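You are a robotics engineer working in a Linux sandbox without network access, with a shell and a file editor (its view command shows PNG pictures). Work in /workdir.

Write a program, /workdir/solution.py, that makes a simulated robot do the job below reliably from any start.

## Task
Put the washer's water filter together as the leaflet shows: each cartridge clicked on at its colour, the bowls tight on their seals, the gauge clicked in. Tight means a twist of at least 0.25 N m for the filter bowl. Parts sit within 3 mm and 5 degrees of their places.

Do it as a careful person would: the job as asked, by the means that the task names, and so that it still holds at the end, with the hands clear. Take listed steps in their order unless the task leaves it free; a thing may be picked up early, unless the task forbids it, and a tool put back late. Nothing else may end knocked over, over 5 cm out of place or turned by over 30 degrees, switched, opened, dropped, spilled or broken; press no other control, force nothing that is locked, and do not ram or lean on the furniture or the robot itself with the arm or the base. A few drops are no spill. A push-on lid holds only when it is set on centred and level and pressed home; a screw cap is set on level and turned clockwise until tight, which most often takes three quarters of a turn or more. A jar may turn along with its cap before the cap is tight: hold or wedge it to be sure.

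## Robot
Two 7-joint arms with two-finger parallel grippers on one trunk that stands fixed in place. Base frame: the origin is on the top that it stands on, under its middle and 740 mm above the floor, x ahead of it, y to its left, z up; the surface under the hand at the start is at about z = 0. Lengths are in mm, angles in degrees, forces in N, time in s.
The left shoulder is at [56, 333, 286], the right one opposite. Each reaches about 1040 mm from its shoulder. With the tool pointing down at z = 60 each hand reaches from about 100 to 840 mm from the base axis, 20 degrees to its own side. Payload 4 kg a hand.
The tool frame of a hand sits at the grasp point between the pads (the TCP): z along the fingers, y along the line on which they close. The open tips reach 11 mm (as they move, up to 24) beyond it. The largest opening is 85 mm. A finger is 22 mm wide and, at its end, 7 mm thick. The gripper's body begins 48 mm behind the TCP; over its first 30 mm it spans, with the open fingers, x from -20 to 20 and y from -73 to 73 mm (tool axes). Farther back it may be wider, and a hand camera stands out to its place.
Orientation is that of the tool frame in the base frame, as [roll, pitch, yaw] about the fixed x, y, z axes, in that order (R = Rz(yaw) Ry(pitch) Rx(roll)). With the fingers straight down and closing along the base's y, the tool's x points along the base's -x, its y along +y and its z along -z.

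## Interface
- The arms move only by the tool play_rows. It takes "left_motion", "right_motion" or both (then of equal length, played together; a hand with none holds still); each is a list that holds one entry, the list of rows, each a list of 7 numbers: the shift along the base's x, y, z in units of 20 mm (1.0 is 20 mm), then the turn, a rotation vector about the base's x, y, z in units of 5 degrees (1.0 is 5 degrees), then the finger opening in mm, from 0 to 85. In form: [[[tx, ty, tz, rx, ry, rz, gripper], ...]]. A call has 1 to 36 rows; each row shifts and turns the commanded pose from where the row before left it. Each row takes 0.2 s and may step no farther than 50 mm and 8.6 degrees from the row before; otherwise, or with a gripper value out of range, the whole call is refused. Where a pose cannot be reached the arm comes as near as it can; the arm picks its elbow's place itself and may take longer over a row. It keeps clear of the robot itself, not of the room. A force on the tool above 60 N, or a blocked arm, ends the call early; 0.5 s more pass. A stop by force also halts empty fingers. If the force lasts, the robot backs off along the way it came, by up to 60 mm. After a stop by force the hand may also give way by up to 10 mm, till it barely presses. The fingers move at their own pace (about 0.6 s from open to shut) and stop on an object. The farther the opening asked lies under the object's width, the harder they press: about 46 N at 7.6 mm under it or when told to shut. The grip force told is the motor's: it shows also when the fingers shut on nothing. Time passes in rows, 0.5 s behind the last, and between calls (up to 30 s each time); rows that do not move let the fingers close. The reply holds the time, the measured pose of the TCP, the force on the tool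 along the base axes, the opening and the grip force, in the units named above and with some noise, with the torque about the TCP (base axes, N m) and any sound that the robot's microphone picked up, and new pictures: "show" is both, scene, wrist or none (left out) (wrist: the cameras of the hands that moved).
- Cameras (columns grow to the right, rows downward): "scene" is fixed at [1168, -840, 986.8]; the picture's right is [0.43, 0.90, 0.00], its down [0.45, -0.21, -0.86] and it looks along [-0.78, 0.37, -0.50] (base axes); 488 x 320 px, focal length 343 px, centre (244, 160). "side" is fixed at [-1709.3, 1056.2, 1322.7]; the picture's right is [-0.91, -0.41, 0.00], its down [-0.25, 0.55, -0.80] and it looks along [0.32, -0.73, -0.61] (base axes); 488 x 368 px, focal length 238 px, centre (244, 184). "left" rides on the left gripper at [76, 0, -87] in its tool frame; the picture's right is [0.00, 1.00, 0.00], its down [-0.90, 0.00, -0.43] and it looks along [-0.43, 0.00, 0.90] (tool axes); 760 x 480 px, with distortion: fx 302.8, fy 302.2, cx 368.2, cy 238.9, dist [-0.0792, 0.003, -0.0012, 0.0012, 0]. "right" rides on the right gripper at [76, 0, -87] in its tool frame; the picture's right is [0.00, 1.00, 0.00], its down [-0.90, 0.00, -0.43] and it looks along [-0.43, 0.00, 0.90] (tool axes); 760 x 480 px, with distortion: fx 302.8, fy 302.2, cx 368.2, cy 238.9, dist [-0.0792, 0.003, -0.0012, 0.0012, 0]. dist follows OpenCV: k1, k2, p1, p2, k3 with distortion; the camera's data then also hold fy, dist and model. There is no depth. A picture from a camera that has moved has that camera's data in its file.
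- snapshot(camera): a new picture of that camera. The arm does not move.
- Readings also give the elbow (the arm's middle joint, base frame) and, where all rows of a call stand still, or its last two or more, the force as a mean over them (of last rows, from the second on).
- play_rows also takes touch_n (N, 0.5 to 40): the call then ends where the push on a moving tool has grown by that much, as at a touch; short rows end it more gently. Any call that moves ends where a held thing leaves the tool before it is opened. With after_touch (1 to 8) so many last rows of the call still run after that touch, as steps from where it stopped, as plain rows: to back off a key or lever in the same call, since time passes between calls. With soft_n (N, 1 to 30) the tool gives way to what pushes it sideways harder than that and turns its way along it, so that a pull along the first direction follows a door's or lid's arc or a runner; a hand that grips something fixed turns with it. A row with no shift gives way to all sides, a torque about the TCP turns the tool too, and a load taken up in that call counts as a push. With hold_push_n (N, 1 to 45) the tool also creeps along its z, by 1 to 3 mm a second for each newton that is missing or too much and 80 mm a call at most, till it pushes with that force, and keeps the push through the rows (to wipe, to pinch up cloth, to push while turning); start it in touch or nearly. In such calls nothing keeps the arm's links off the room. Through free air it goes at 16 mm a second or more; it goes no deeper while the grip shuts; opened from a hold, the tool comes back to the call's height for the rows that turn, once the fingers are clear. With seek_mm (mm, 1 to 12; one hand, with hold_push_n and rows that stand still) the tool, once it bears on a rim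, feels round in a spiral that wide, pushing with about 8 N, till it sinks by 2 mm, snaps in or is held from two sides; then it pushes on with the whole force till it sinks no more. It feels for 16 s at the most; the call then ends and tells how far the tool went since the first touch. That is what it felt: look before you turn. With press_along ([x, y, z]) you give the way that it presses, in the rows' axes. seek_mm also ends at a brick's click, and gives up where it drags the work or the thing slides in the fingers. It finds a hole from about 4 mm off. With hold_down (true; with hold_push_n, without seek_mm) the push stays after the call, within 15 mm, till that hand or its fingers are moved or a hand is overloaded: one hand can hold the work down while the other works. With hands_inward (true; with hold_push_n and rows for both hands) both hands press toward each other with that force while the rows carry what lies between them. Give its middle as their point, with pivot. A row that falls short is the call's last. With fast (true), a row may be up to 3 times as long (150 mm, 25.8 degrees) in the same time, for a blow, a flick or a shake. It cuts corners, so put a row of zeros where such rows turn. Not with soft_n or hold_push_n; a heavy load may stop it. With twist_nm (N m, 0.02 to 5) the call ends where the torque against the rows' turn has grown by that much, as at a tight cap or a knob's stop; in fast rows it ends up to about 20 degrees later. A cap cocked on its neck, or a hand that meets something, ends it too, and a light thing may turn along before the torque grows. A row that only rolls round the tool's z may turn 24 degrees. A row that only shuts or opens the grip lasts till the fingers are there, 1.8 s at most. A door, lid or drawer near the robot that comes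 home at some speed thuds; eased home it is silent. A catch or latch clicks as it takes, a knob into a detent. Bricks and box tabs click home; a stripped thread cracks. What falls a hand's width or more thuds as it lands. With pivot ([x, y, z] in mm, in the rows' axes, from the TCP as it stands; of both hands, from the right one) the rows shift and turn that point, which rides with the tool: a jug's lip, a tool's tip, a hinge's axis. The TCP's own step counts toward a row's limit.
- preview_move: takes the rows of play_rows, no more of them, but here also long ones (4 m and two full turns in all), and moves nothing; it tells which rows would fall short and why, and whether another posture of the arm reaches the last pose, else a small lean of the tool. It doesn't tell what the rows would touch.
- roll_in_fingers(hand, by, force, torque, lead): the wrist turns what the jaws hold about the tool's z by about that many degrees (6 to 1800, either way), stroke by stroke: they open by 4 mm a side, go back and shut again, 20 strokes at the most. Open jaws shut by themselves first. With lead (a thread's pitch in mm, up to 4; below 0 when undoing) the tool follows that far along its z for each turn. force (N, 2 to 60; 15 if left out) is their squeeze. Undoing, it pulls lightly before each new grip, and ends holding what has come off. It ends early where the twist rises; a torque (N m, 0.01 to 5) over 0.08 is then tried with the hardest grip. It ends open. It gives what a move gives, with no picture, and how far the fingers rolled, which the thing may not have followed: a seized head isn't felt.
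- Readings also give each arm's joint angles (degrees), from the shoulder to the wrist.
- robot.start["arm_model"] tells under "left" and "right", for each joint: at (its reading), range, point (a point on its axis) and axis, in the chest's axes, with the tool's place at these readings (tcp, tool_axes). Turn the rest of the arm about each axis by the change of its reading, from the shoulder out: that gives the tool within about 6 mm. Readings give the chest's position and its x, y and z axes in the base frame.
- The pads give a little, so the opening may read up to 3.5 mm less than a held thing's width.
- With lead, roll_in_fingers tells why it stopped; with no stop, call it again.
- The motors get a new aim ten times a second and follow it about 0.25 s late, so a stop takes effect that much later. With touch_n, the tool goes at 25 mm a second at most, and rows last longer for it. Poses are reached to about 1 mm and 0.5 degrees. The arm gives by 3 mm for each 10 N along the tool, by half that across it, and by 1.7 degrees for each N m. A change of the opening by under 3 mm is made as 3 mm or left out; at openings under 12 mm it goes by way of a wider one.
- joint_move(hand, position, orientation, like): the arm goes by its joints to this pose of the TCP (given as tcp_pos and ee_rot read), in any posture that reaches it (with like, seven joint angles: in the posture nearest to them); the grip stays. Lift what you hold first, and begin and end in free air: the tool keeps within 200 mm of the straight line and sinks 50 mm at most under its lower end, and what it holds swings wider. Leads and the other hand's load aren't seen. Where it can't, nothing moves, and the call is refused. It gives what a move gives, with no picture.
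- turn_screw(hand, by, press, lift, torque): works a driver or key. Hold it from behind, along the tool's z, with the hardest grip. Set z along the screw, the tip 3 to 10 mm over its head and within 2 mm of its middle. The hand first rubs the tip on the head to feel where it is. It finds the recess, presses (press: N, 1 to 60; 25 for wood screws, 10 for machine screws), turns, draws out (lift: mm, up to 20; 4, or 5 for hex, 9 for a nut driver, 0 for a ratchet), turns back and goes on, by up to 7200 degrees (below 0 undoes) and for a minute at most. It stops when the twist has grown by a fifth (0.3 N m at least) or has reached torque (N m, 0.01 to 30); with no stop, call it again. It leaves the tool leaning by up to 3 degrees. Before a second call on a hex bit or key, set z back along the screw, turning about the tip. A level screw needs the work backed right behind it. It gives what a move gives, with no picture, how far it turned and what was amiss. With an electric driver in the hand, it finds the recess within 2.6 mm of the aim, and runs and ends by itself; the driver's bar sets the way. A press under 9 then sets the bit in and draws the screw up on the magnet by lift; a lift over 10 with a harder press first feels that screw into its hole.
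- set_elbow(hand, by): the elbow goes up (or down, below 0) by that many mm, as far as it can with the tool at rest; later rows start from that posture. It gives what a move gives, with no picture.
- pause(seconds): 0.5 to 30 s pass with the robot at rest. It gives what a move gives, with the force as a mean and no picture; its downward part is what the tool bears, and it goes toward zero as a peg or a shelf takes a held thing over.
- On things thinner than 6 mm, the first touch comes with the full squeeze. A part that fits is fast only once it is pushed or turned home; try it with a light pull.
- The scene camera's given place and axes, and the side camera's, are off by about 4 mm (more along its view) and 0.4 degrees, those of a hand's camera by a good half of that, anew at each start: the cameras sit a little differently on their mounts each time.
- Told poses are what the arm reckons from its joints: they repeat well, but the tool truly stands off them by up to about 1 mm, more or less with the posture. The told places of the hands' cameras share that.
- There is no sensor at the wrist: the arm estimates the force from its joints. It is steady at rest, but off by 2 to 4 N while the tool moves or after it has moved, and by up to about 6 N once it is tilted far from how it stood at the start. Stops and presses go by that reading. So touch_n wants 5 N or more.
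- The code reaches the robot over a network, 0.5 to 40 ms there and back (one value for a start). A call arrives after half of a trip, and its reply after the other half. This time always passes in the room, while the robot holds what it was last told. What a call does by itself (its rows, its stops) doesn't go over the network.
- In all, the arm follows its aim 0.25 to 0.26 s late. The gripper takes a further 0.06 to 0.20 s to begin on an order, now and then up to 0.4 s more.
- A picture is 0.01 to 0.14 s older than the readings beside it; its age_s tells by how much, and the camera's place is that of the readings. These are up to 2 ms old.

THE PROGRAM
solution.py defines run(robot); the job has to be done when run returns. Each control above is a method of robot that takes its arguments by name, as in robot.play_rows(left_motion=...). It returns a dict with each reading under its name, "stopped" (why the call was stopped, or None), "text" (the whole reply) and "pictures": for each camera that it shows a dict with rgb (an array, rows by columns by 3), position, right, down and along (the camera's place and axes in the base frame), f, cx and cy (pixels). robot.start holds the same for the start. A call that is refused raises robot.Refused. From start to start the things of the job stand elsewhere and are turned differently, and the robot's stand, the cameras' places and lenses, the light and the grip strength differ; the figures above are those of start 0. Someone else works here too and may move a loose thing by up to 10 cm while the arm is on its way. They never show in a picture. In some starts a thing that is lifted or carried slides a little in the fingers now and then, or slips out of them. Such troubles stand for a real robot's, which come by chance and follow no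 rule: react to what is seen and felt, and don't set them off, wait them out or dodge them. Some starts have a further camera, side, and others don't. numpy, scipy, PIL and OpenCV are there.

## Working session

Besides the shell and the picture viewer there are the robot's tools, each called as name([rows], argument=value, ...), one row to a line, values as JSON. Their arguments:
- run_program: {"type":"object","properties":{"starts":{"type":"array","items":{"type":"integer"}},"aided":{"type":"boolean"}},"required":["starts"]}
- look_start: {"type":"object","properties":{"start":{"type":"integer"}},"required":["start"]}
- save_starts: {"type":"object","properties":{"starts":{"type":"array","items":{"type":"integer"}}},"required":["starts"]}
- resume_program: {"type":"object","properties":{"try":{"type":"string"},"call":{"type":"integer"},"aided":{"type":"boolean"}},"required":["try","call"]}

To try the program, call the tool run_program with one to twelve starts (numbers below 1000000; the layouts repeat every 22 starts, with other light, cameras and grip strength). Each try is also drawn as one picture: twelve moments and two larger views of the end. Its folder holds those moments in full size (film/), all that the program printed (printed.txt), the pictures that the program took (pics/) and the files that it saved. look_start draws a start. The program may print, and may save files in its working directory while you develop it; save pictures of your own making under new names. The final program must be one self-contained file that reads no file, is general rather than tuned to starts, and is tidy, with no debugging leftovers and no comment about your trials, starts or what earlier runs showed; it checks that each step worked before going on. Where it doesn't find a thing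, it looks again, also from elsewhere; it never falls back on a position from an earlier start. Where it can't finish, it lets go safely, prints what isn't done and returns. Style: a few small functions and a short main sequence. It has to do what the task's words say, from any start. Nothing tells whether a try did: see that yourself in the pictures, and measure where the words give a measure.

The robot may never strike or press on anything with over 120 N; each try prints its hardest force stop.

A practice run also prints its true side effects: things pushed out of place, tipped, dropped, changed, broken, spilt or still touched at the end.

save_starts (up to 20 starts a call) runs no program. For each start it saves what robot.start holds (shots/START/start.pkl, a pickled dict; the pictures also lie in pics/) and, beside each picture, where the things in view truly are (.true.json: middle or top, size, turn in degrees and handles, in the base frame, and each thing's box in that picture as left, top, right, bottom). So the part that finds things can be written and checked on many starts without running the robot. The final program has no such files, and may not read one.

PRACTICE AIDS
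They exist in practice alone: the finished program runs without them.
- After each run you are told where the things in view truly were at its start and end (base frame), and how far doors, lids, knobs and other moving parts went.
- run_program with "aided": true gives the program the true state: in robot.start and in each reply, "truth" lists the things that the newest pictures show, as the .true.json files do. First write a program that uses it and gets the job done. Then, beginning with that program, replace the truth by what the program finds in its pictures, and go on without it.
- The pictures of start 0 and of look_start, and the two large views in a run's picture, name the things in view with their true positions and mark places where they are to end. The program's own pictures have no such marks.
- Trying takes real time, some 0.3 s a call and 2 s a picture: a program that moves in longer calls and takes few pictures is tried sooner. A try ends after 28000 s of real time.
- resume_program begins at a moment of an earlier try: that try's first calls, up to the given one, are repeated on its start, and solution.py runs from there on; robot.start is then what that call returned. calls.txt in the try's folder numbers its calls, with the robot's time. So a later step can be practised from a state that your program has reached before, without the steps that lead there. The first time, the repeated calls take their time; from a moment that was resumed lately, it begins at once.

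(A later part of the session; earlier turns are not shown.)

```bash
cd /workdir && cat src/f_motion.py src/g_plan.py
```

```text
# ---------------------------------------------------------------- moving an arm

JOINT_WEIGHTS = np.array([1, 1.3, 1, 1, 0.6, 0.7, 0.3])
DOWN = np.diag([-1.0, 1.0, -1.0])


class Router:
    """Finds a way by the joints between two postures that keeps clear of the solids, with the tool within bounds."""

    def __init__(self, limb, ends, solids, balls, bounds, rng):
        self.limb, self.ends, self.solids, self.balls, self.rng = limb, np.array(ends), solids, balls, rng
        self.gaps, self.slack = limb.clearance(self.ends, solids, balls) - 3, min(limb.slack(self.ends).min(), 5)
        places = limb.forward(self.ends)[2]
        self.bounds = span(np.minimum(bounds[0], places.min(0) - 40), np.maximum(bounds[1], places.max(0) + 40))

    def allowed(self, joints):
        """Which postures are free. Near its ends a way may be as narrow as they are."""
        away = norm((joints[:, None] - self.ends) * JOINT_WEIGHTS)
        wanted = np.minimum((self.gaps + np.maximum(away - 12, 0) / 2).min(-1), 20)
        free = (self.limb.slack(joints) >= self.slack) & (self.bounds.distance(self.limb.forward(joints)[2]) < 0)
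        return free & (self.limb.clearance(joints, self.solids, self.balls) > wanted)

    def is_free(self, first, last):
        return self.allowed(np.linspace(first, last, int(np.abs(last - first).max() / 3) + 2)).all()

    def stations(self):
        """The two ends, followed by free postures between them and by free ones that point the tool down."""
        places = self.bounds.centre + self.rng.uniform(-1, 1, (300, 3)) * self.bounds.half
        upright = self.limb.postures(places, np.tile(DOWN, (300, 1, 1)))[1]
        upright[:, 6] = self.ends[:, 6].mean()
        shares = np.clip(self.rng.uniform(-0.4, 1.4, (500, 1)), 0, 1)
        scatter = self.rng.normal(size=(500, 7)) * self.rng.uniform(3, 25, (500, 1))
        joints = np.vstack([upright, self.ends[0] + shares * (self.ends[1] - self.ends[0]) + scatter])
        return np.vstack([self.ends, joints[self.allowed(joints)]])

    def shortest(self, stations):
        """The shortest chain of stations; only the links that come into question are checked."""
        lengths, checked = cdist(stations * JOINT_WEIGHTS, stations * JOINT_WEIGHTS) ** 1.5, set()
        near = lengths.argsort(1).argsort(1) < 16
        lengths *= near | near.T
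        while True:
            onward, path = dijkstra(lengths, indices=1, return_predecessors=True)[1], [0]
            if onward[0] < 0:
                raise Setback("no free way for the arm")
            while path[-1] != 1:
                path.append(onward[path[-1]])
            links = set(zip(path, path[1:]))
            blocked = [(i, j) for i, j in links - checked if not self.is_free(stations[i], stations[j])]
            if not blocked:
                return list(stations[path])
            checked |= links
            for i, j in blocked:
                lengths[i, j] = lengths[j, i] = 0

    def route(self):
        if self.is_free(*self.ends):
            return [self.ends[1]]
        rest = self.shortest(self.stations())
        route = [rest.pop(0)]
        while rest:
            skip = next((i for i in range(len(rest) - 1, 0, -1) if self.is_free(route[-1], rest[i])), 0)
            route, rest = route + [rest[skip]], rest[skip + 1:]
        return route[1:]


class Arm:
    """One arm with its gripper and its camera. held is the part in the fingers, in the tool's frame."""

    def __init__(self, robot, side):
        self.robot, self.side, self.chain = robot, side, Chain(robot.start, side)
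        self.mount, self.opening, self.held, self.parked = np.zeros(6), 85, None, False
        self.read(robot.start)
        self.free_height, self.up, self.misses = self.place[2], UP, []

    def read(self, reply):
        self.place, self.tool = read_pose(reply, self.side)
        self.joints, self.width, self.squeeze, self.torque = (
            np.array(reply[f"{self.side}_{name}"]) for name in ("joint angles", "width", "gripper_force", "ft_torque"))
        self.stopped, self.text = reply.get("stopped"), reply.get("text", "")

    def call(self, control, **arguments):
        try:
            self.read(control(**arguments))
        except self.robot.Refused as refusal:
            raise Setback(f"refused: {refusal}") from None
        if self.held and (self.width < 2 or "left the tool" in (self.stopped or "")):
            kind, self.held = self.held.kind, None
            raise Setback(f"the {kind} slipped out of the fingers")

    @property
    def part(self):
        """The held part in the base frame."""
        return replace(self.held, centre=self.place + self.tool @ self.held.centre, axes=self.tool @ self.held.axes)

    def hold(self, part):
        self.held = replace(part, centre=(part.centre - self.place) @ self.tool, axes=self.tool.T @ part.axes)

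    def balls(self):
        return np.vstack([hand_balls(self.width)] + ([self.held.balls()] if self.held else []))

    def foreign(self, solids):
        return [solid for solid in solids if solid is not self.chain.column]

    def view(self):
        picture, balls = self.robot.snapshot(camera=self.side)["pictures"][self.side], mask_balls(self.width)
        return View(picture, self.mount, np.c_[self.place + balls[:, :3] @ self.tool.T, balls[:, 3]])

    def play(self, shift, swing, count, **options):
        """Shift and turn the tool in so many equal rows."""
        row = [float(value) for value in (*shift / count / 20, *swing / count / 5, self.opening)]
        self.call(self.robot.play_rows, **{self.side + "_motion": [[row] * count]}, **options)

    def stay(self, count=2, **options):
        self.play(np.zeros(3), np.zeros(3), count, **options)

    def roll(self, angle, step, **options):
        """Turn the upright tool about its own axis."""
        self.play(np.zeros(3), angle * UP, int(abs(angle) / step) + 1, **options)

    def grip(self, opening):
        self.opening = opening
        self.stay()

    def let_go(self, opening):
        self.held = None
        self.grip(min(opening, 85))

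    def move(self, place, tool=None, step=25, **options):
        """Go straight to a pose."""
        shift, swing = place - self.place, np.zeros(3) if tool is None else rotvec(tool @ self.tool.T)
        self.play(shift, swing, int(np.clip(np.ceil(max(norm(shift) / step, norm(swing) / 8)), 1, 36)), **options)

    def settle(self, place, tool=None, within=0.7):
        """Go straight to a pose through free air and take out what the arm misses it by."""
        for _ in range(3):
            self.move(place, tool, **({"touch_n": 12} if place[2] < self.place[2] - 8 else {}))
            if self.stopped:
                raise Setback(self.stopped)
            if norm(place - self.place) < within:
                return
        if norm(place - self.place) > within + 3:
            raise Setback("the arm does not reach its aim")

    def lower(self, place, tool=None, touch=7):
        """Go down to a place till something is touched; gives how far above it the tool ends."""
        for _ in range(2):
            self.move(place, tool, step=5, touch_n=touch)
            if not self.stopped or self.place[2] - place[2] < 10:
                break
        return self.place[2] - place[2]

    def rise(self):
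        """Go back up the way the tool came down, to the height where the last travel ended."""
        if self.place[2] < self.free_height - 5:
            self.settle(self.place + (self.free_height - self.place[2]) * self.up / self.up[2], within=6)

    def travel(self, goal, solids, bounds, rng):
        """Go by the joints to a posture. After a refusal the hops are shorter and the bounds wider."""
        balls = self.balls()
        for attempt in range(4):
            router = Router(self.chain, [self.joints, goal], solids, balls, bounds + 60 * attempt * np.array([[-1], [1]]), rng)
            try:
                for joints in router.route():
                    for share in np.arange(np.abs(joints - self.joints)[:6].max() // (45 / (1 + attempt)) + 1, 0, -1):
                        self.swing_to(self.joints + (joints - self.joints) / share)
                return
            except Setback:
                if attempt == 3 or self.stopped or len(balls) != len(self.balls()):
                    raise

    def swing_to(self, joints):
        place, tool = self.chain.forward(joints)[2:]
        self.call(self.robot.joint_move, hand=self.side, position=place.tolist(), like=joints.tolist(),
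                  orientation=Rotation.from_matrix(tool).as_euler("xyz", degrees=True).tolist())
        self.free_height, self.up = self.place[2], UP
        if self.stopped or np.abs(self.joints - joints).max() > 30:
            raise Setback(self.stopped or "the arm took another posture")


# ---------------------------------------------------------------- choosing grasps and postures

SPINS = turn(UP, np.arange(0, 360, 15))
RISE = 110
WRIST_BALLS = body_balls(85)[12:]


@dataclass
class Grasps:
    """Poses of the tool in a part's frame, how undesirable each is, and the opening with which it comes."""
    places: np.ndarray
    tools: np.ndarray
    costs: np.ndarray
    openings: np.ndarray

    def around(self, thing):
        """Every grasp at every spin about the thing's axis, in the base frame."""
        axes = frame(thing.axis, UP if abs(thing.axis[2]) < 0.9 else Y) @ SPINS
        return thing.centre + apply(axes, self.places[:, None]), axes @ self.tools[:, None]


@dataclass(eq=False)
class Way:
    """A pose of an arm's tool, and the posture from which the tool comes straight down to it."""
    cost: float
    arm: Arm
    place: np.ndarray
    tool: np.ndarray
    opening: float
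    hover: np.ndarray


def grasps_of(kind):
    """Rings are taken by their wall and the other parts across their axis, leaning by some angle from it."""
    radius, half = SIZES[kind]
    if kind == "ring":
        rows = [(25.5 * X, tip_reach(6) - 2.3 - lean / 20, frame(turn(Y, lean) @ -UP, side * X), lean, 16)
                for lean, side in product((0, 8, 15, 22), (1, -1))]
    else:
        rows, heights = [], {"gauge": [8.5], "bowl": (8, 22, 33)}.get(kind, (8, 22))
        for lean, side, height, depth, spare in product((0, 15, 30, 45, 55, 65, 80, 130), (1, -1), heights, (0, 7, 14, 19), (14, 7)):
            cost = lean / 10 + 8 * (side < 0 and lean > 20) + (14 - spare) + 8 * (height > 22)
            cost += depth / 2 * (kind != "gauge" or lean > 20)
            behind = (half - height) * abs(np.cos(np.radians(lean))) - depth
            if (depth < 15 or lean < 20) and behind < min(26, 42 - radius * np.sin(np.radians(lean))):
                rows.append(((height if lean < 90 or kind == "gauge" else -height) * UP, depth,
                             frame(turn(Y, -lean) @ -UP, side * Y), cost, 2 * radius + spare))
        if kind in CARTRIDGES:
            rows += [(0 * UP, 3, frame(X, side * UP), 10, 85) for side in (1, -1)]
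    points, depths, tools, costs, openings = map(np.array, zip(*rows))
    return Grasps(points - depths[:, None] * tools[:, :, 2], tools, costs, openings)


def held_grasp(arm, opening):
    tool = arm.held.axes.T
    return Grasps(-(tool @ arm.held.centre)[None], tool[None], np.zeros(1), np.array([opening]))


def lowest_point(places, tools, balls):
    return places[..., 2] + (tools[..., 2, :] @ balls[:, :3].T - balls[:, 3]).min(-1)


def way_up(tools):
    """The steepest direction that is square to the closing line; along it the open fingers slip past a part."""
    return unit(UP - tools[..., 2:, 1] * tools[..., 1])


def crowding(places, tools, balls, solids, floor, rise):
    """How near the hand comes to the solids on its way down to the poses; infinite where it would meet one."""
    costs = np.where(lowest_point(places, tools, balls) > floor, 0.0, np.inf)
    for lifts in ([0], [lift for lift in (0, 8, 17, 28, 42, 60, 85, 110) if lift <= rise]):
        free = np.isfinite(costs)
        centres = places[free][:, None] + balls[:, :3] @ flipped(tools[free])
        path = np.array(lifts)[:, None] * way_up(tools[free])[:, None]
        centres, costs[free] = np.float32(centres[:, None] + path[:, :, None]), 0
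        for solid in solids:
            near = solid.distance(centres[:, 0]).min(-1) < rise + 70 if len(lifts) > 1 else slice(None)
            gaps = np.full(len(centres), 99.0)
            gaps[near] = (solid.distance(centres[near]) - balls[:, 3]).min((1, 2))
            costs[free] += np.where(gaps > 0, 40 * np.exp(-np.abs(gaps) / 5), np.inf)
    return costs


def strain(arm, joints, solids):
    """How near a posture is to the joints' limits, and its links to the solids."""
    centres, radii = arm.chain.balls(joints, WRIST_BALLS)
    slack, gap = arm.chain.slack(joints), np.minimum(arm.chain.freedom(centres, radii),
                                                     clearance(centres[..., :15, :], radii[:15], solids))
    return np.where((slack > 4) & (gap > 0), 25 * np.exp(-np.abs(slack) / 8) + 30 * np.exp(-np.abs(gap) / 15), np.inf)


def misgiving(arm, places, tools):
    """How much the poses resemble those with which this arm has had a setback."""
    return sum(15 * np.exp(10 * (np.abs(tools[..., 1] @ way.tool[:, 1]) + tools[..., 2] @ way.tool[:, 2] - 2)
                           - norm(places - way.place) / 40) for way in arm.misses)


def cheapest_of_each(groups, costs, count):
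    order = np.lexsort((costs, groups))
    rank = np.arange(len(order)) - np.searchsorted(groups[order], groups[order])
    return order[(rank < count) & np.isfinite(costs[order])]


def find_ways(arms, places, tools, openings, solids, floor=2, rise=RISE):
    """For each arm and each row of poses, the cheapest way to one pose of that row."""
    costs, floor = np.zeros(places.shape[:2]), np.broadcast_to(floor, places.shape[:2])
    for opening in set(openings):
        rows = np.equal(openings, opening)
        costs[rows] = crowding(places[rows], tools[rows], hand_balls(opening), solids, floor[rows], rise)
    rows = np.nonzero(np.isfinite(costs))[0]
    places, tools, costs, ways = *(values[np.isfinite(costs)] for values in (places, tools, costs)), {}
    costs, hovers = costs + angle_between(tools[..., 2], -UP) / 12, places + rise * way_up(tools)
    for arm in arms:
        others = arm.foreign(solids)
        index, joints = arm.chain.postures(places, tools)
        total = (costs + misgiving(arm, places, tools))[index] + norm((joints - arm.joints) * JOINT_WEIGHTS) / 25
        keep = cheapest_of_each(rows[index], total + 25 * np.exp(-arm.chain.slack(joints) / 8), 60)
        index, total, joints = index[keep], total[keep] + strain(arm, joints[keep], others), joints[keep]
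        keep = cheapest_of_each(rows[index], total, 8)
        index, (hover, miss) = index[keep], arm.chain.follow(joints[keep], hovers[index[keep]], tools[index[keep]])
        total = np.where(miss < 1, total[keep] + strain(arm, hover, others) / 2, np.inf)
        for i in cheapest_of_each(rows[index], total, 1):
            row = rows[index[i]]
            ways[arm.side, row] = Way(total[i], arm, places[index[i]], tools[index[i]], openings[row], hover[i])
    return ways


def cheapest(ways, purpose):
    ways = list(ways)
    if not ways:
        raise Setback(f"no arm can {purpose}")
    return min(ways, key=lambda way: way.cost)
```

```bash
cd /workdir && cat src/h_scene.py src/i_steps.py exp/dev.py tmp/sum.py
```

```text
# ---------------------------------------------------------------- the scene

UNSURVEYED = [span((0, -700, -30), (600, 700, 130)), span((530, -700, 0), (730, 700, 270))]
TABLE_END = span((590, -900, -99), (900, 900, 99))
LOW_THINGS = span((60, -700, -30), (700, 700, 85))
OUTLOOKS = {"left": [(300, 400, 0), (290, 230, 0), (250, 50, 0), (330, 50, 180), (350, 230, 180), (350, 400, 180)],
            "right": [(290, -480, 0), (280, -300, 0), (250, -110, 0), (330, -110, 180), (350, -300, 180), (350, -480, 180)]}
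LEAST_MATCH = {"head": 0.5, "leaflet": 0.55, "ring": 0.5, "bowl": 0.5, "gauge": 0.62, **dict.fromkeys(CARTRIDGES, 0.6)}
SEAT_HEIGHT = {"ring": 38, "bowl": 85, "gauge": 29.5, **dict.fromkeys(CARTRIDGES, 75)}


@dataclass(eq=False)
class Step:
    kind: str
    spot: np.ndarray
    placed: bool = False
    clicked: bool = False
    done: bool = False

    def seat(self, head, above=0):
        return Thing(self.kind, head.at(self.spot) + (SEAT_HEIGHT[self.kind] + above) * UP, head.axes)


class Scene:
    """What is known of the table, and the two arms that move about over it."""

    def __init__(self, robot):
        self.arms = [Arm(robot, side) for side in OUTLOOKS]
        self.rng, self.surveys = np.random.default_rng(0), 0
        self.head, self.views, self.loose, self.phases, self.last_way = None, [], [], [], None
        self.table_sides, self.leaflets, self.standing, self.cloth = (-800, 460), [], UNSURVEYED, []
        self.rails = np.zeros(3)

    def room(self):
        return MAST + [DRYING_RACK] + ironing_solids(self.table_sides[1]) + [arm.chain.column for arm in self.arms]

    def solids(self, without=None, give=0):
        """Everything that is in the way. Loose parts and cloth may be brushed by so many mm."""
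        fitted = [step.seat(self.head, 0 if step.done else 4).solid() for phase in self.phases for step in phase
                  if step.placed and step is not without]
        loose = [part.solid(give) for part in self.loose if part is not without]
        cloth = [replace(heap, radius=heap.radius - 4 * give) for heap in self.cloth]
        return self.room() + self.standing + (head_solids(self.head) if self.head else []) + fitted + loose + cloth

    def open_steps(self):
        return next(filter(None, ([step for step in phase if not step.done] for phase in self.phases)), [])

    def other(self, arm):
        return self.arms[arm is self.arms[0]]

    def travel(self, arm, goal):
        """A held part is carried low and over the table."""
        other, (right, left) = self.other(arm), self.table_sides
        bounds = [(120, right + 100, 0), (500, left - 100, 300)] if arm.held else [(50, -700, 0), (560, 640, 430)]
        arm.parked = False
        arm.travel(goal, arm.foreign(self.solids()) + [LOW_THINGS] + other.chain.rods(other.joints), np.array(bounds), self.rng)

    def park(self, arm, rods=()):
        """Take an arm to its own side, away from the rods and the other arm, with its elbow low if the rack is there."""
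        other, outward = self.other(arm), np.sign(arm.chain.shoulder[1])
        spots = lattice((-40, 120, 280, 400, 480), outward * np.array([400, 480, 560, 630]), (220, 290, 380))
        joints = arm.chain.postures(np.repeat(spots, 4, 0), np.tile(SPINS[::6] @ DOWN, (len(spots), 1, 1)))[1]
        room = arm.chain.clearance(joints, arm.foreign(self.solids()), body_balls(85))
        gap = clearance(*arm.chain.balls(joints, WRIST_BALLS), [*rods, *other.chain.rods(other.joints)])
        ducked = arm.chain.forward(joints)[0][:, 3, 2] < DRYING_RACK.centre[2] - DRYING_RACK.half[2] - 85
        costs = 100 * np.exp(-gap / 40) + 200 * np.exp(-room / 12) + 25 * np.exp(-arm.chain.slack(joints) / 8)
        costs += norm((joints - arm.joints) * JOINT_WEIGHTS) / 25 - 12 * ducked * (outward > 0)
        self.travel(arm, joints[costs.argmin()])
        arm.parked = True

    def go(self, way):
        """Bring the way's arm to where it hovers, with the other arm out of its way."""
        self.last_way, other, rods = way, self.other(way.arm), way.arm.chain.rods(way.hover)
        if not other.parked or clearance(*other.chain.balls(other.joints, WRIST_BALLS), rods) < 60:
            self.park(other, rods)
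        if way.opening != way.arm.opening and not way.arm.held:
            way.arm.grip(way.opening)
        self.travel(way.arm, way.hover)
        way.arm.up = way_up(way.tool)
        return way.arm

    def uncovered(self, head, views, held=None):
        """The pictures without the parts that hide the head."""
        covers = [step.seat(head, 4) for phase in self.phases[1:] for step in phase if step.placed]
        balls = [ball for thing in covers + ([held] if held and held.kind != "ring" else []) for ball in thing.balls()]
        return [view.without(balls) for view in views]

    def find_head(self, views, volumes):
        heads = search("head", views, volumes, spread=FLAT)
        if not self.phases:
            return [calibrate(head, views, [arm.mount for arm in self.arms]) for head in heads]
        heads = [(head, self.uncovered(head, views)) for head in heads + [self.head]]
        return [refine(fit(head, bare, FLAT), bare, FLAT, 3) for head, bare in heads]

    def measure_head(self, views, held=None):
        """Follow the head, which is loose and may have shifted."""
        views = self.uncovered(self.head, views, held)
        head = fit(self.head, views, (3, 3, 1e-3, 1e-3, 1e-3, 1), reaches=(4, 3, 2, 2, 1.5))
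        if head.match > 0.55:
            self.head = head
        elif head.match < 0.3 and sum(len(trace(head, view, 2)[0]) for view in views) > 70:
            raise Setback("the head is not where it was")

    def look_round(self):
        """Pictures of the whole table; every further round takes them from other places."""
        self.standing, self.loose, self.views = UNSURVEYED + self.around_leaflet(), [], []
        for arm in self.arms:
            for x, y, yaw in OUTLOOKS[arm.side] + self.rng.uniform(-1, 1, (6, 3)) * [45, 60, 30] * (self.surveys > 0):
                places, tools = np.array([[[x, y, 250], [x + 40, y, 280]]]), np.array([[turn(UP, yaw) @ DOWN] * 2])
                for way in find_ways([arm], places, tools, [85], self.solids(), rise=0).values():
                    self.views.append(self.go(way).view())
        self.surveys += 1

    def around_leaflet(self):
        return [solid for leaflet in self.leaflets for solid in leaflet_solids(leaflet)]

    def find_leaflet(self, views, volumes):
        """The arms keep away from every place where the leaflet has been seen."""
        for leaflet in search("leaflet", views, volumes, taken=[TABLE_END], spread=(8, 40, 1e-3, 1e-3, 1e-3, 3)):
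            if leaflet.match > LEAST_MATCH["leaflet"] and all(norm(leaflet.centre - old.centre) > 25 for old in self.leaflets):
                self.leaflets.append(leaflet)
        if self.leaflets:
            self.standing = self.around_leaflet()
        elif self.surveys < 3:
            raise Setback("the leaflet was not found")

    def survey(self):
        self.look_round()
        self.read_table(self.views)

    def read_table(self, views):
        volumes = cue_volumes(views)
        head = max(self.find_head(views, volumes), key=lambda head: head.match, default=None)
        if not head or head.match < LEAST_MATCH["head"]:
            raise Setback("the head was not found")
        if not self.phases:
            volumes = cue_volumes(views)
            self.table_sides = table_sides(volumes)
            self.phases = [[Step(kind, neck) for kind, neck in zip(kinds, NECKS)]
                           for kinds in (["ring"] * 3, label_order(head, views), ["bowl"] * 3)] + [[Step("gauge", PORT)]]
        self.head = head
        self.find_leaflet(views, volumes)
        beyond = [span((-900, self.table_sides[1], -99), (900, 2000, 900)), span((-900, -2000, -99), (900, self.table_sides[0], 900))]
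        self.cloth = laundry(volumes, self.standing + [head.box((0, 0, 0), (150, 70, 99))]) or self.cloth
        self.clearings = clearings(volumes, beyond)
        self.find_parts(views, volumes, beyond)
        row = [part.centre for part in self.loose if on_rails(part)]
        if len(row) > 1 and not self.rails.any():
            self.rails = unit(row[1] - row[0])

    def find_parts(self, views, volumes, beyond):
        """Look for all parts that are still wanted. One that is on its seat already counts as placed."""
        steps = [step for phase in self.phases for step in phase]
        for kind in dict.fromkeys(step.kind for step in steps if not step.placed):
            wanted = [step for step in steps if step.kind == kind and not step.placed]
            taken = [step.seat(self.head).solid(-15) for step in steps if step.kind == kind and step.placed]
            taken += self.room() + self.standing + self.cloth + beyond + head_solids(self.head) * (kind != "ring")
            for part in search(kind, views, volumes, len(wanted), taken):
                seats = [step for step in wanted if step in self.open_steps() and stands_on(part, step.seat(self.head))]
                if part.match > LEAST_MATCH[kind] and seats:
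                    seats[0].placed = True
                elif part.match > LEAST_MATCH[kind]:
                    self.loose.append(levelled(part))


def on_rails(part):
    return part.kind == "ring" and part.axis[2] > 0.99 and abs(part.lowest - RAIL_TOP) < 3


def stands_on(part, seat):
    if part.kind == "ring":
        return norm(part.centre - seat.centre) < 22
    return norm(part.centre - seat.centre) < 13 and abs(part.axis[2]) > 0.98


def levelled(part):
    """A part that nearly lies or stands on its support does so exactly; a ring has no wrong way up."""
    part = part.reversed() if part.kind == "ring" and part.axis[2] < 0 else part
    for axis in (UP, -UP, unit(part.axis * [1, 1, 0])):
        if angle_between(part.axis, axis) < (6 if axis[2] else 3.5) and axis.any():
            return replace(part, axes=frame(axis, part.axes[:, 1]))
    return part


# ---------------------------------------------------------------- what to take next, and how

ENTRY = {"ring": NECK_TOP + 1.5, "bowl": NECK_TOP + 4, "gauge": PORT_TOP + 4, **dict.fromkeys(CARTRIDGES, SPIGOT_TOP + 4)}
SINK = {"ring": -12, "bowl": 8, "gauge": 14, **dict.fromkeys(CARTRIDGES, 24)}
PUSH = {"bowl": 10, "gauge": 20, **dict.fromkeys(CARTRIDGES, 25)}


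def in_sight(point, eyes, solids):
    rays = point + np.linspace(15, 150, 10)[:, None] * unit(eyes - point)[..., None, :]
    return clearance(rays, 0, solids) > 12


def hole_vote(scene, cartridge, views):
    """Above zero where the pictures show that the cartridge's foot is its open end, below where its top is."""
    vote = 0
    for sign, way in ((1, cartridge), (-1, cartridge.reversed())):
        shade = hole_shade(way, [view for view in views if in_sight(way.foot, view.eye, scene.solids(cartridge))])
        vote += 0 if shade is None else sign * (shade - 0.15)
    return vote


def look_at_ends(scene, cartridge):
    ways, sight = [], frame(np.array([-0.15, 0, 1]), Y)
    for end in (cartridge, cartridge.reversed()):
        sides = unit(np.vstack([UP + slant * spokes(24) for slant in (0.5, 0.9, 1.3)]))
        sides = sides[(angle_between(sides, -end.axis) < 58) & in_sight(end.foot, end.foot + sides, scene.solids(cartridge))]
        if len(sides):
            tools = frame(-sides, Y)[:, None] @ SPINS[::2] @ sight.T
            places = end.foot + 190 * sides[:, None] - tools @ CAMERA_AT
            ways += find_ways(scene.arms, places, tools, [85] * len(sides), scene.solids(), floor=105, rise=0).values()
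    return scene.go(cheapest(ways, "look at the cartridge's ends")).view() if ways else None


def find_holes(scene):
    """Turn each loose cartridge's frame so that its open end is its foot."""
    for part in scene.loose:
        if part.kind in CARTRIDGES and not part.directed:
            vote = hole_vote(scene, part, scene.views)
            if abs(vote) < 0.09 and (view := look_at_ends(scene, part)):
                vote += 2 * hole_vote(scene, part, [view])
            part.axes, part.directed = (part if vote > 0 else part.reversed()).axes, vote != 0


def picks(scene, part, pose, grasps):
    """Ways to take a part that lies in the given pose. Only beside the rails may a finger go lower than a ring."""
    places, tools = grasps.around(pose)
    floor = np.clip(pose.lowest, 0, 9) + 2.5
    if part.kind == "ring":
        floor = pose.lowest - 1 - 6 * on_rails(pose) * (np.abs(tools[..., 1] @ scene.rails) < 0.45)
    return find_ways(scene.arms, places, tools, grasps.openings, scene.solids(part, give=4), floor)


def entry_pose(scene, step):
    return step.seat(scene.head, ENTRY[step.kind] + SIZES[step.kind][1] - SEAT_HEIGHT[step.kind])


def mounts(scene, arms, step, grasps):
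    """Ways to set a part on its seat."""
    places, tools = grasps.around(entry_pose(scene, step))
    return find_ways(arms, places - SINK[step.kind] * UP, tools, grasps.openings, scene.solids(give=4))


def put_downs(scene, arms, part, pose, grasps):
    return find_ways(arms, *grasps.around(pose), grasps.openings, scene.solids(part), -5 if part.kind == "ring" else 0)


def resting_poses(scene, part):
    """Poses in which a part could be put down on bare table, the roomiest first."""
    radius, half = SIZES[part.kind]
    spots = scene.clearings
    room = np.min([solid.distance(spots + 20 * UP) for solid in scene.solids(part)], 0)
    merit = np.minimum(room, 110) - np.abs(spots[:, 0] - 350) / 5 - np.abs(spots[:, 1]) / 15 + scene.rng.normal(size=len(spots)) * 8
    for spot in spots[[i for i in np.argsort(-merit) if room[i] > 55][:8]]:
        yield Thing(part.kind, spot + half * UP, np.eye(3))
        if part.kind != "ring":
            yield from (Thing(part.kind, spot + radius * UP, axes) for axes in lying(90))


def cheapest_pair(first, second, grasps):
    """The cost of the best grasp that serves at both places, and its way at the first."""
    pairs = [(way.cost + second[key].cost + grasps.costs[key[1]], way) for key, way in first.items() if key in second]
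    return min(pairs, key=lambda pair: pair[0], default=(np.inf, None))


def choose(scene):
    """The part to take next, the way to it, and its step, or else a pose from which it can be taken for that."""
    choices = []
    for step in {step.kind: step for step in reversed(scene.open_steps())}.values():
        grasps = grasps_of(step.kind)
        onto = mounts(scene, scene.arms, step, grasps)
        for part in (part for part in scene.loose if part.kind == step.kind):
            ways = picks(scene, part, part, grasps)
            known = part.directed or part.kind not in CARTRIDGES
            choices.append((*cheapest_pair(ways, onto if known else {}, grasps), part, step, ways, onto, grasps))
    if not choices:
        raise Setback(f"the {scene.open_steps()[0].kind} was not found")
    _, way, part, step, *_ = min(choices, key=lambda choice: choice[0])
    if way:
        return part, way, step
    for _, _, part, _, ways, onto, grasps in choices:
        for pose in resting_poses(scene, part) if ways else ():
            _, way = cheapest_pair(ways, put_downs(scene, scene.arms, part, pose, grasps), grasps)
            if way and cheapest_pair(picks(scene, part, pose, grasps), onto, grasps)[0] < 60:
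                return part, way, pose
    raise Setback(f"no arm can take the {part.kind}")


import sys as _sys, time as _time
np.set_printoptions(precision=1, suppress=True, linewidth=220)
_NAME = {'ring': 'seal ring', 'bowl': 'filter bowl', 'gauge': 'pressure gauge', 'head': 'filter head', 'leaflet': 'filter leaflet'}
_S = {'t': 0, 'truth': [], 'n': 0}
class _Spy:
    def __init__(s, r): s.r, s.start, s.Refused = r, r.start, r.Refused
    def _log(s, tag, side, f, k):
        _S['n'] += 1
        try: r = f(**k)
        except s.r.Refused as e:
            print(f"  #{_S['n']} {tag} {side} REFUSED {e}"); raise
        if r.get('truth'): _S['truth'] = r['truth']
        if tag == 'snap': print(f"  #{_S['n']} snap {side}"); return r
        _S['t'] = r['time_s']
        extra = [l[:150] for l in r['text'].split('\n') if not l.startswith(('head pan', 'left_', 'right_', 'chest', 'time_s', 'truth', 'stopped')) and 'joints allow' not in l and l.strip()]
        g = lambda n: r[side + '_' + n]
        print(f"  #{_S['n']} {tag} {side[0]} t{r['time_s']:.0f} p{g('tcp_pos')} F{g('contact_force')} Tz{g('ft_torque')[2]} w{g('width')}/{g('gripper_force')}",
              ('q%s dq%d' % (np.round(g('joint angles')).astype(int).tolist(), np.abs(np.subtract(g('joint angles'), k['like'])).max())) if 'like' in k else '',
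              (r['stopped'] or '').split('hand):')[-1][:60], *extra)
        return r
    def play_rows(s, **k):
        side = 'left' if 'left_motion' in k else 'right'; rows = k[side + '_motion'][0]; d = np.sum(rows, 0)
        return s._log(f"rows{np.round(d[:3] * 20, 1).tolist()}r{norm(d[3:6] * 5):.0f}o{rows[0][6]:.0f}" + ''.join(f" {a[:4]}{b}" for a, b in k.items() if 'motion' not in a and a != 'press_along'), side, s.r.play_rows, k)
    def joint_move(s, **k): return s._log('jm', k['hand'], s.r.joint_move, k)
    def snapshot(s, **k): return s._log('snap', k['camera'], s.r.snapshot, k)
def _err(t):
    c = t.at(np.array({'leaflet': [99.5, 0, 133], 'head': [0, -29.5, 30]}.get(t.kind, [0, 0, 0.])))
    ts = [u for u in _S['truth'] if u['name'] == _NAME.get(t.kind, t.kind + ' cartridge')]
    s = f"{t.kind} m{t.match:.2f} at{c} tilt{angle_between(t.axis, UP):.1f}"
    if ts:
        u = min(ts, key=lambda u: norm(c - u['centre'])); s += f" err{c - u['centre']} truetilt{u.get('tilt')}"
    return s
def _wrap(name, after=None):
    f = globals()[name]
    def g(*a, **k):
        if after is None: print(f"== {name} t{_S['t']:.0f}", *[x.kind for x in a if isinstance(x, (Thing, Step))], *[f"{x.arm.side} cost{x.cost:.0f} open{x.opening} tilt{angle_between(x.tool[:, 2], -UP):.0f} place{x.place}" for x in a if isinstance(x, Way)])
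        r = f(*a, **k)
        if after: after(r, *a)
        return r
    globals()[name] = g
for _n in ('pick_up', 'set_on', 'put_down', 'press_home', 'screw_tight', 'feel_top', 'nudge_ring', 'look_at_ends', 'clear_hands', 'withdraw'): _wrap(_n)
def _fit(r, *a):
    who = _sys._getframe(2).f_code.co_name
    if who in ('pick_up', 'measure_head', 'ring_is_seated'): print('   >', who, _err(r), 'moved', r.centre - a[0].centre)
_wrap('fit', _fit)
import pickle as _pk
_REC = []
def _pack(v): return dict(lens={k: x for k, x in v.lens.items() if k != 'rgb'}, png=cv2.imencode('.png', np.asarray(v.lens['rgb']))[1], mount=v.mount.copy(), clear=cv2.imencode('.png', np.uint8(v.clear))[1], side=id(v.mount))
def _save(**k):
    _REC.append(dict(k, n=_S['n'], truth=_S['truth'])); _pk.dump(_REC[-1], open('rec_%04d_%s.pkl' % (_S['n'], k['what']), 'wb'))
_mh = measure_held
def measure_held(arm, view):
    _save(what='held', view=_pack(view), place=arm.place, tool=arm.tool, held=vars(arm.held).copy(), width=arm.width)
    return _mh(arm, view)
_wrap('measure_held', lambda r, arm, v: print('   > held', _err(arm.part), 'in tool', arm.held.centre, np.round(arm.held.axis, 2).tolist()))
_wrap('twist_at_rest', lambda r, *a: print('   > twist %.2f' % r, [(u['centre'], u['yaw']) for u in _S['truth'] if u['name'] in ('filter bowl', 'filter head') and norm(np.subtract(u['centre'], a[0].place)) < 140]))
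_wrap('look_at_ring', lambda r, sc, st: print('   > RING', len(r[0]), len(r[1]), [(u['centre'], u['tilt']) for u in _S['truth'] if u['name'] == 'seal ring' and norm(u['centre'] - st.seat(sc.head).centre) < 50]))
_wrap('hole_vote', lambda r, *a: print('   > vote', a[1].kind, '%.2f' % r))
_read = Scene.read_table
def _read_table(self, views):
    t0 = _time.time()
    if self.phases: _save(what='survey', views=[_pack(v) for v in views], head=vars(self.head).copy(), phases=[[vars(s).copy() for s in p] for p in self.phases])
    try: _read(self, views)
    finally: print('== survey %.0fs' % (_time.time() - t0), np.array(self.table_sides), self.rails, *['\n   > ' + _err(t) for t in [self.head] * bool(self.head) + self.leaflets + self.loose])
Scene.read_table = _read_table
_run = run
def run(robot):
    try: _run(_Spy(robot))
    finally: print('END t', _S['t'])
def _tb(f):
    def g(*a):
        try: return f(*a)
        except Setback: raise
        except Exception:
            import traceback; print('BUG', traceback.format_exc()); raise
    return g
fit_next_part, clear_hands, Scene.survey = _tb(fit_next_part), _tb(clear_hands), _tb(Scene.survey)
import sys,re,glob,numpy as np
for pat in sys.argv[1:]:
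  for run in sorted(glob.glob(f'runs/{pat}*')):
    print('##',run[5:]); out=[]; last=None; tw=None; phase=''
    for l in open(run+'/printed.txt'):
        if m:=re.match(r'== (\w+) t(\d+) ?(\w*)',l): 
            if m[1]=='pick_up': out.append(f"\n  t{m[2]} {m[3]}"+re.sub(r'.*?(left|right) cost(\d+) open(\d+) tilt(\d+).*\n',lambda k:f' {k[1][0]} c{k[2]} o{k[3]} t{k[4]}',l))
            elif m[1] in('put_down','nudge_ring','look_at_ends'): out.append(m[1])
            phase=m[1]
        if m:=re.search(r'measure_head head m(\S+) at\[\s*(\S+)\s+(\S+)',l):
            p=np.array([float(m[2]),float(m[3])])
            if float(m[1])<0.56: out.append(f'(m{m[1]})')
            else:
                if last is not None and np.linalg.norm(p-last)>3: out.append(f'HEAD+{np.linalg.norm(p-last):.0f}@{phase}')
                last=p
        if 'seek5' in l: out.append('seek'+('S' if 'snap' in l else '')+('' if 'sank' in l else '?')+re.sub(r'.*touch: (\[.*?\]).*\n',r'\1',l).replace(' ','')[:20] if 'touch:' in l else 'seek-')
        elif 'heard' in l: out.append(l.split('heard:')[1].strip()[:20])
        if m:=re.search(r'> twist (\S+)',l):
            if float(m[1])>0.15: out.append('tw'+m[1])
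        if l.startswith(('Setback','BUG','Not done','The filter','END')): out.append('\n  '+l.strip())
        if 'REFUSED' in l: out.append('REF')
    print(*out)
```

```bash
cd /workdir && python3 tmp/sum.py 023 | head -120; grep -h "seek5" runs/023*/printed.txt | cut -c1-420 | head -40
```

```text
## 023_start2

  t106 ring r c4 o16 t0 
  t180 ring r c3 o16 t0 
  t212 ring r c4 o16 t0 
  t252 resin r c9 o46 t25 seek[2.5,-1.7,-9.6] snap 
  t322 carbon l c6 o85 t0 put_down 
  t374 carbon l c7 o46 t25 (m0.12) seek[0.9,1.6,-9.1] snap 
  t444 sediment r c6 o85 t15 put_down 
  t477 sediment l c7 o46 t25 (m0.00) seek[1.5,1.6,-9.1] snap 
  t558 bowl r c20 o68 t47 seek[-0.3,1.1,0.0] tw0.42 
  t710 bowl l c9 o68 t29 (m0.00) seek?[-1.3,-0.3,-0.1] tw0.26 tw0.37 tw0.51 
  t918 bowl r c9 o68 t40 
  Setback: the bowl is not where it was 
  t1043 bowl r c17 o61 t51 (m0.46) HEAD+4@set_on seek[3.5,-4.6,-3.3] HEAD+3@screw_tight tw0.41 
  t1232 gauge l c4 o52 t15 seek?[-1.5,2.1,0.1] snap 
  The filter is assembled. 
  END t 1314.3
## 023_start30

  t102 ring r c5 o16 t0 
  t182 ring r c3 o16 t0 
  t212 ring l c12 o16 t15 look_at_ends 
  t269 sediment l c13 o46 t45 seekS[0.2,-0.2,-14.5] 
  t343 resin r c21 o46 t25 (m0.37) seek[0.5,-1.4,-9.1] snap 
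  t409 carbon r c5 o85 t30 put_down 
  t442 carbon r c6 o46 t25 (m0.00) seek[0.7,-3.1,-10.4] snap 
  t506 bowl l c7 o68 t15 seek?[-9.5,3.4,-0.2] (m0.50) 
  Setback: something is in the way to the bowl HEAD+12@screw_tight tw0.60 
  t850 bowl l c10 o68 t45 seek?[-1.6,-0.5,0.0] tw0.47 
  t1061 bowl r c8 o68 t43 (m0.00) seek?[0.0,-4.2,-0.1] HEAD+3@screw_tight tw0.84 
  t1238 gauge l c35 o52 t25 seekS[0.5,0.2,-1.5] 
  The filter is assembled. 
  END t 1331.8
## 023_start5

  t92 ring r c4 o16 t0 
  t171 ring r c4 o16 t0 
  t206 ring r c4 o16 t0 look_at_ends 
  t245 sediment r c5 o46 t0 seekS[-0.2,0.3,-14.1] 
  t306 resin r c9 o46 t45 REF seek[-0.9,1.8,-8.5] snap 
  t381 carbon l c9 o46 t45 seekS[2.4,0.2,-14.9] 
  t455 bowl l c10 o68 t45 seek?[-3.2,3.9,0.0] HEAD+6@screw_tight tw0.38 tw0.42 
  t638 bowl l c9 o68 t45 seek?[-0.3,0.9,-0.1] tw0.64 
  t826 bowl l c26 o61 t38 (m0.08) seek[0.3,-0.1,-0.1] tw0.72 
  t986 gauge l c4 o52 t15 seek?[-0.2,5.9,-0.1] HEAD+3@feel_top snap 
  The filter is assembled. 
  END t 1061.0
## 023_start7

  t117 ring r c4 o16 t0 
  t206 ring r c4 o16 t0 
  t246 ring r c4 o16 t0 look_at_ends 
  t285 sediment l c22 o46 t45 seek[2.0,0.5,-9.0] snap 
  t358 resin l c32 o39 t10 (m0.45) seekS[0.6,0.0,-15.3] 
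  t425 carbon l c6 o46 t40 put_down 
  t460 carbon l c21 o46 t35 seek[0.3,1.0,-15.4] snap 
  t532 bowl r c7 o68 t35 (m0.00) seek?[-1.9,0.5,0.0] tw0.67 
  t706 bowl l c9 o61 t38 (m0.04) (m0.53) seek[-1.5,-0.2,-2.5] tw0.29 tw0.86 
  t883 bowl l c10 o68 t18 (m0.00) seek?[3.8,-3.9,-0.1] HEAD+3@screw_tight tw0.29 tw0.55 
  t1088 gauge l c8 o52 t15 
  Setback: the fingers missed the gauge 
  t1245 gauge r c8 o52 t35 seek?[1.1,-1.4,-1.2] snap 
  The filter is assembled. 
  END t 1351.0
  #132 rows[0.0, 0.0, 0.0]r0o0 hold25 seek5 r t303 p[316.2, -98.9, 109.7] F[-1.5, 0.0, 2.0] Tz-0.02 w32.0/40.8   it sank and bears again, or is held from two sides; the com the right tool went since the first touch: [2.5, -1.7, -9.6]
  #179 rows[0.0, 0.0, 0.0]r0o0 hold25 seek5 l t422 p[263.9, -10.8, 109.0] F[3.3, -0.1, 3.2] Tz0.33 w32.4/40.6   it sank and bears again, or is held from two sides; the com the left tool went since the first touch: [0.9, 1.6, -9.1]
  #233 rows[0.0, 0.0, 0.0]r0o0 hold25 seek5 l t535 p[215.1, 54.1, 109.0] F[3.7, 0.4, 3.8] Tz0.36 w32.0/40.5   it sank and bears again, or is held from two sides; the com the left tool went since the first touch: [1.5, 1.6, -9.1]
  #269 rows[0.0, 0.0, 0.0]r0o0 hold10 seek5 r t607 p[205.6, 45.8, 123.1] F[-2.4, 1.2, 0.4] Tz-0.27 w52.8/40.8   it sank and bears again, or is held from two sides; the com the right tool went since the first touch: [-0.3, 1.1, 0.0]
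  #352 rows[0.0, 0.0, 0.0]r0o0 hold10 seek5 l t777 p[257.6, -17.6, 119.0] F[13.8, -7.0, 9.9] Tz0.43 w54.0/41.0   the left tool went since the first touch: [-1.3, -0.3, -0.1]
  #493 rows[0.0, 0.0, 0.0]r0o0 hold10 seek5 r t1111 p[309.8, -108.7, 102.8] F[-3.6, -1.0, -0.8] Tz-0.38 w52.8/39.6   it sank and bears again, or is held from two sides; the com the right tool went since the first touch: [3.5, -4.6, -3.3]
  #569 rows[0.0, 0.0, 0.0]r0o0 hold20 seek5 l t1290 p[162.8, -34.1, 56.8] F[-0.8, -10.2, 5.1] Tz0.11 w38.0/40.9   the left tool went since the first touch: [-1.5, 2.1, 0.1]
  #152 rows[0.0, 0.0, 0.0]r0o0 hold25 seek5 l t320 p[198.5, 114.1, 106.8] F[-0.1, 1.4, 0.2] Tz0.01 w31.5/41.6   it sank and bears again, or is held from two sides; the com the left tool went since the first touch: [0.2, -0.2, -14.5] heard: snap
  #187 rows[0.0, 0.0, 0.0]r0o0 hold25 seek5 r t386 p[362.1, 99.3, 109.7] F[0.4, 0.7, 1.2] Tz0.21 w32.5/41.9   it sank and bears again, or is held from two sides; the com the right tool went since the first touch: [0.5, -1.4, -9.1]
  #240 rows[0.0, 0.0, 0.0]r0o0 hold25 seek5 r t486 p[277.0, 97.6, 107.8] F[-1.0, 2.3, 0.6] Tz-0.16 w31.8/41.2   it sank and bears again, or is held from two sides; the com the right tool went since the first touch: [0.7, -3.1, -10.4]
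  #275 rows[0.0, 0.0, 0.0]r0o0 hold10 seek5 l t569 p[175.5, 116.8, 117.7] F[-3.9, -3.1, 7.4] Tz0.01 w53.5/41.6   the left tool went since the first touch: [-9.5, 3.4, -0.2]
  #426 rows[0.0, 0.0, 0.0]r0o0 hold10 seek5 l t914 p[260.0, 114.7, 115.9] F[-0.2, 0.6, 8.0] Tz0.09 w52.8/40.9   the left tool went since the first touch: [-1.6, -0.5, 0.0]
  #528 rows[0.0, 0.0, 0.0]r0o0 hold10 seek5 r t1117 p[348.6, 94.3, 109.3] F[3.7, -3.6, 7.7] Tz0.22 w53.2/40.3   the right tool went since the first touch: [0.0, -4.2, -0.1]
  #618 rows[0.0, 0.0, 0.0]r0o0 hold20 seek5 l t1299 p[215.4, 24.9, 43.5] F[-2.2, 2.1, 1.3] Tz-0.54 w37.1/41.7   it sank and bears again, or is held from two sides; the com the left tool went since the first touch: [0.5, 0.2, -1.5] heard: snap
  #136 rows[0.0, 0.0, 0.0]r0o0 hold25 seek5 r t289 p[194.1, -34.3, 97.4] F[0.3, 0.1, 1.8] Tz-0.08 w32.4/43.7   it sank and bears again, or is held from two sides; the com the right tool went since the first touch: [-0.2, 0.3, -14.1] heard: snap
  #171 rows[0.0, 0.0, 0.0]r0o0 hold25 seek5 r t360 p[353.8, -59.7, 112.2] F[0.4, -1.0, 2.0] Tz-0.29 w31.9/43.2   it sank and bears again, or is held from two sides; the com the right tool went since the first touch: [-0.9, 1.8, -8.5]
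  #205 rows[0.0, 0.0, 0.0]r0o0 hold25 seek5 l t432 p[289.3, -49.9, 108.3] F[1.1, 0.0, -1.6] Tz-0.04 w31.6/43.9   it sank and bears again, or is held from two sides; the com the left tool went since the first touch: [2.4, 0.2, -14.9] heard: snap
  #244 rows[0.0, 0.0, 0.0]r0o0 hold10 seek5 l t519 p[192.2, -30.9, 116.9] F[0.7, 0.0, 4.8] Tz-0.1 w54.0/44.0   the left tool went since the first touch: [-3.2, 3.9, 0.0]
  #327 rows[0.0, 0.0, 0.0]r0o0 hold10 seek5 l t701 p[273.4, -49.4, 116.0] F[0.3, -4.1, 4.0] Tz-0.13 w52.8/43.6   the left tool went since the first touch: [-0.3, 0.9, -0.1]
  #413 rows[0.0, 0.0, 0.0]r0o0 hold10 seek5 l t876 p[365.3, -53.5, 134.0] F[2.2, -2.4, -3.2] Tz-0.28 w53.5/42.3   it sank and bears again, or is held from two sides; the com the left tool went since the first touch: [0.3, -0.1, -0.1]
  #484 rows[0.0, 0.0, 0.0]r0o0 hold20 seek5 l t1036 p[214.4, -111.1, 56.4] F[-1.8, -2.6, 5.2] Tz0.18 w37.2/43.8   the left tool went since the first touch: [-0.2, 5.9, -0.1]
  #148 rows[0.0, 0.0, 0.0]r0o0 hold25 seek5 l t338 p[154.8, -46.6, 113.0] F[-0.4, -0.3, 4.0] Tz-0.03 w31.6/39.7   it sank and bears again, or is held from two sides; the com the left tool went since the first touch: [2.0, 0.5, -9.0]
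  #181 rows[0.0, 0.0, 0.0]r0o0 hold25 seek5 l t402 p[301.8, 38.0, 86.0] F[0.4, -2.7, 3.4] Tz0.02 w31.6/39.9   it sank and bears again, or is held from two sides; the com the left tool went since the first touch: [0.6, 0.0, -15.3] heard: snap
  #239 rows[0.0, 0.0, 0.0]r0o0 hold25 seek5 l t510 p[227.6, -2.7, 114.2] F[0.7, 1.1, 1.7] Tz0.18 w31.6/40.1   it sank and bears again, or is held from two sides; the com the left tool went since the first touch: [0.3, 1.0, -15.4]
  #272 rows[0.0, 0.0, 0.0]r0o0 hold10 seek5 r t588 p[142.1, -49.0, 117.5] F[-4.3, -2.0, 2.8] Tz0.57 w53.8/39.5   the right tool went since the first touch: [-1.9, 0.5, 0.0]
  #357 rows[0.0, 0.0, 0.0]r0o0 hold10 seek5 l t757 p[226.6, -2.8, 125.1] F[-0.8, -1.2, 2.4] Tz0.06 w53.0/37.5   it sank and bears again, or is held from two sides; the com the left tool went since the first touch: [-1.5, -0.2, -2.5]
  #442 rows[0.0, 0.0, 0.0]r0o0 hold10 seek5 l t948 p[301.0, 26.5, 106.4] F[-1.3, -2.7, 8.4] Tz0.27 w53.8/40.1   the left tool went since the first touch: [3.8, -3.9, -0.1]
  #596 rows[0.0, 0.0, 0.0]r0o0 hold20 seek5 r t1318 p[220.1, -107.7, 49.3] F[2.8, -6.5, 8.7] Tz0.57 w37.8/40.2   the right tool went since the first touch: [1.1, -1.4, -1.2]
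```

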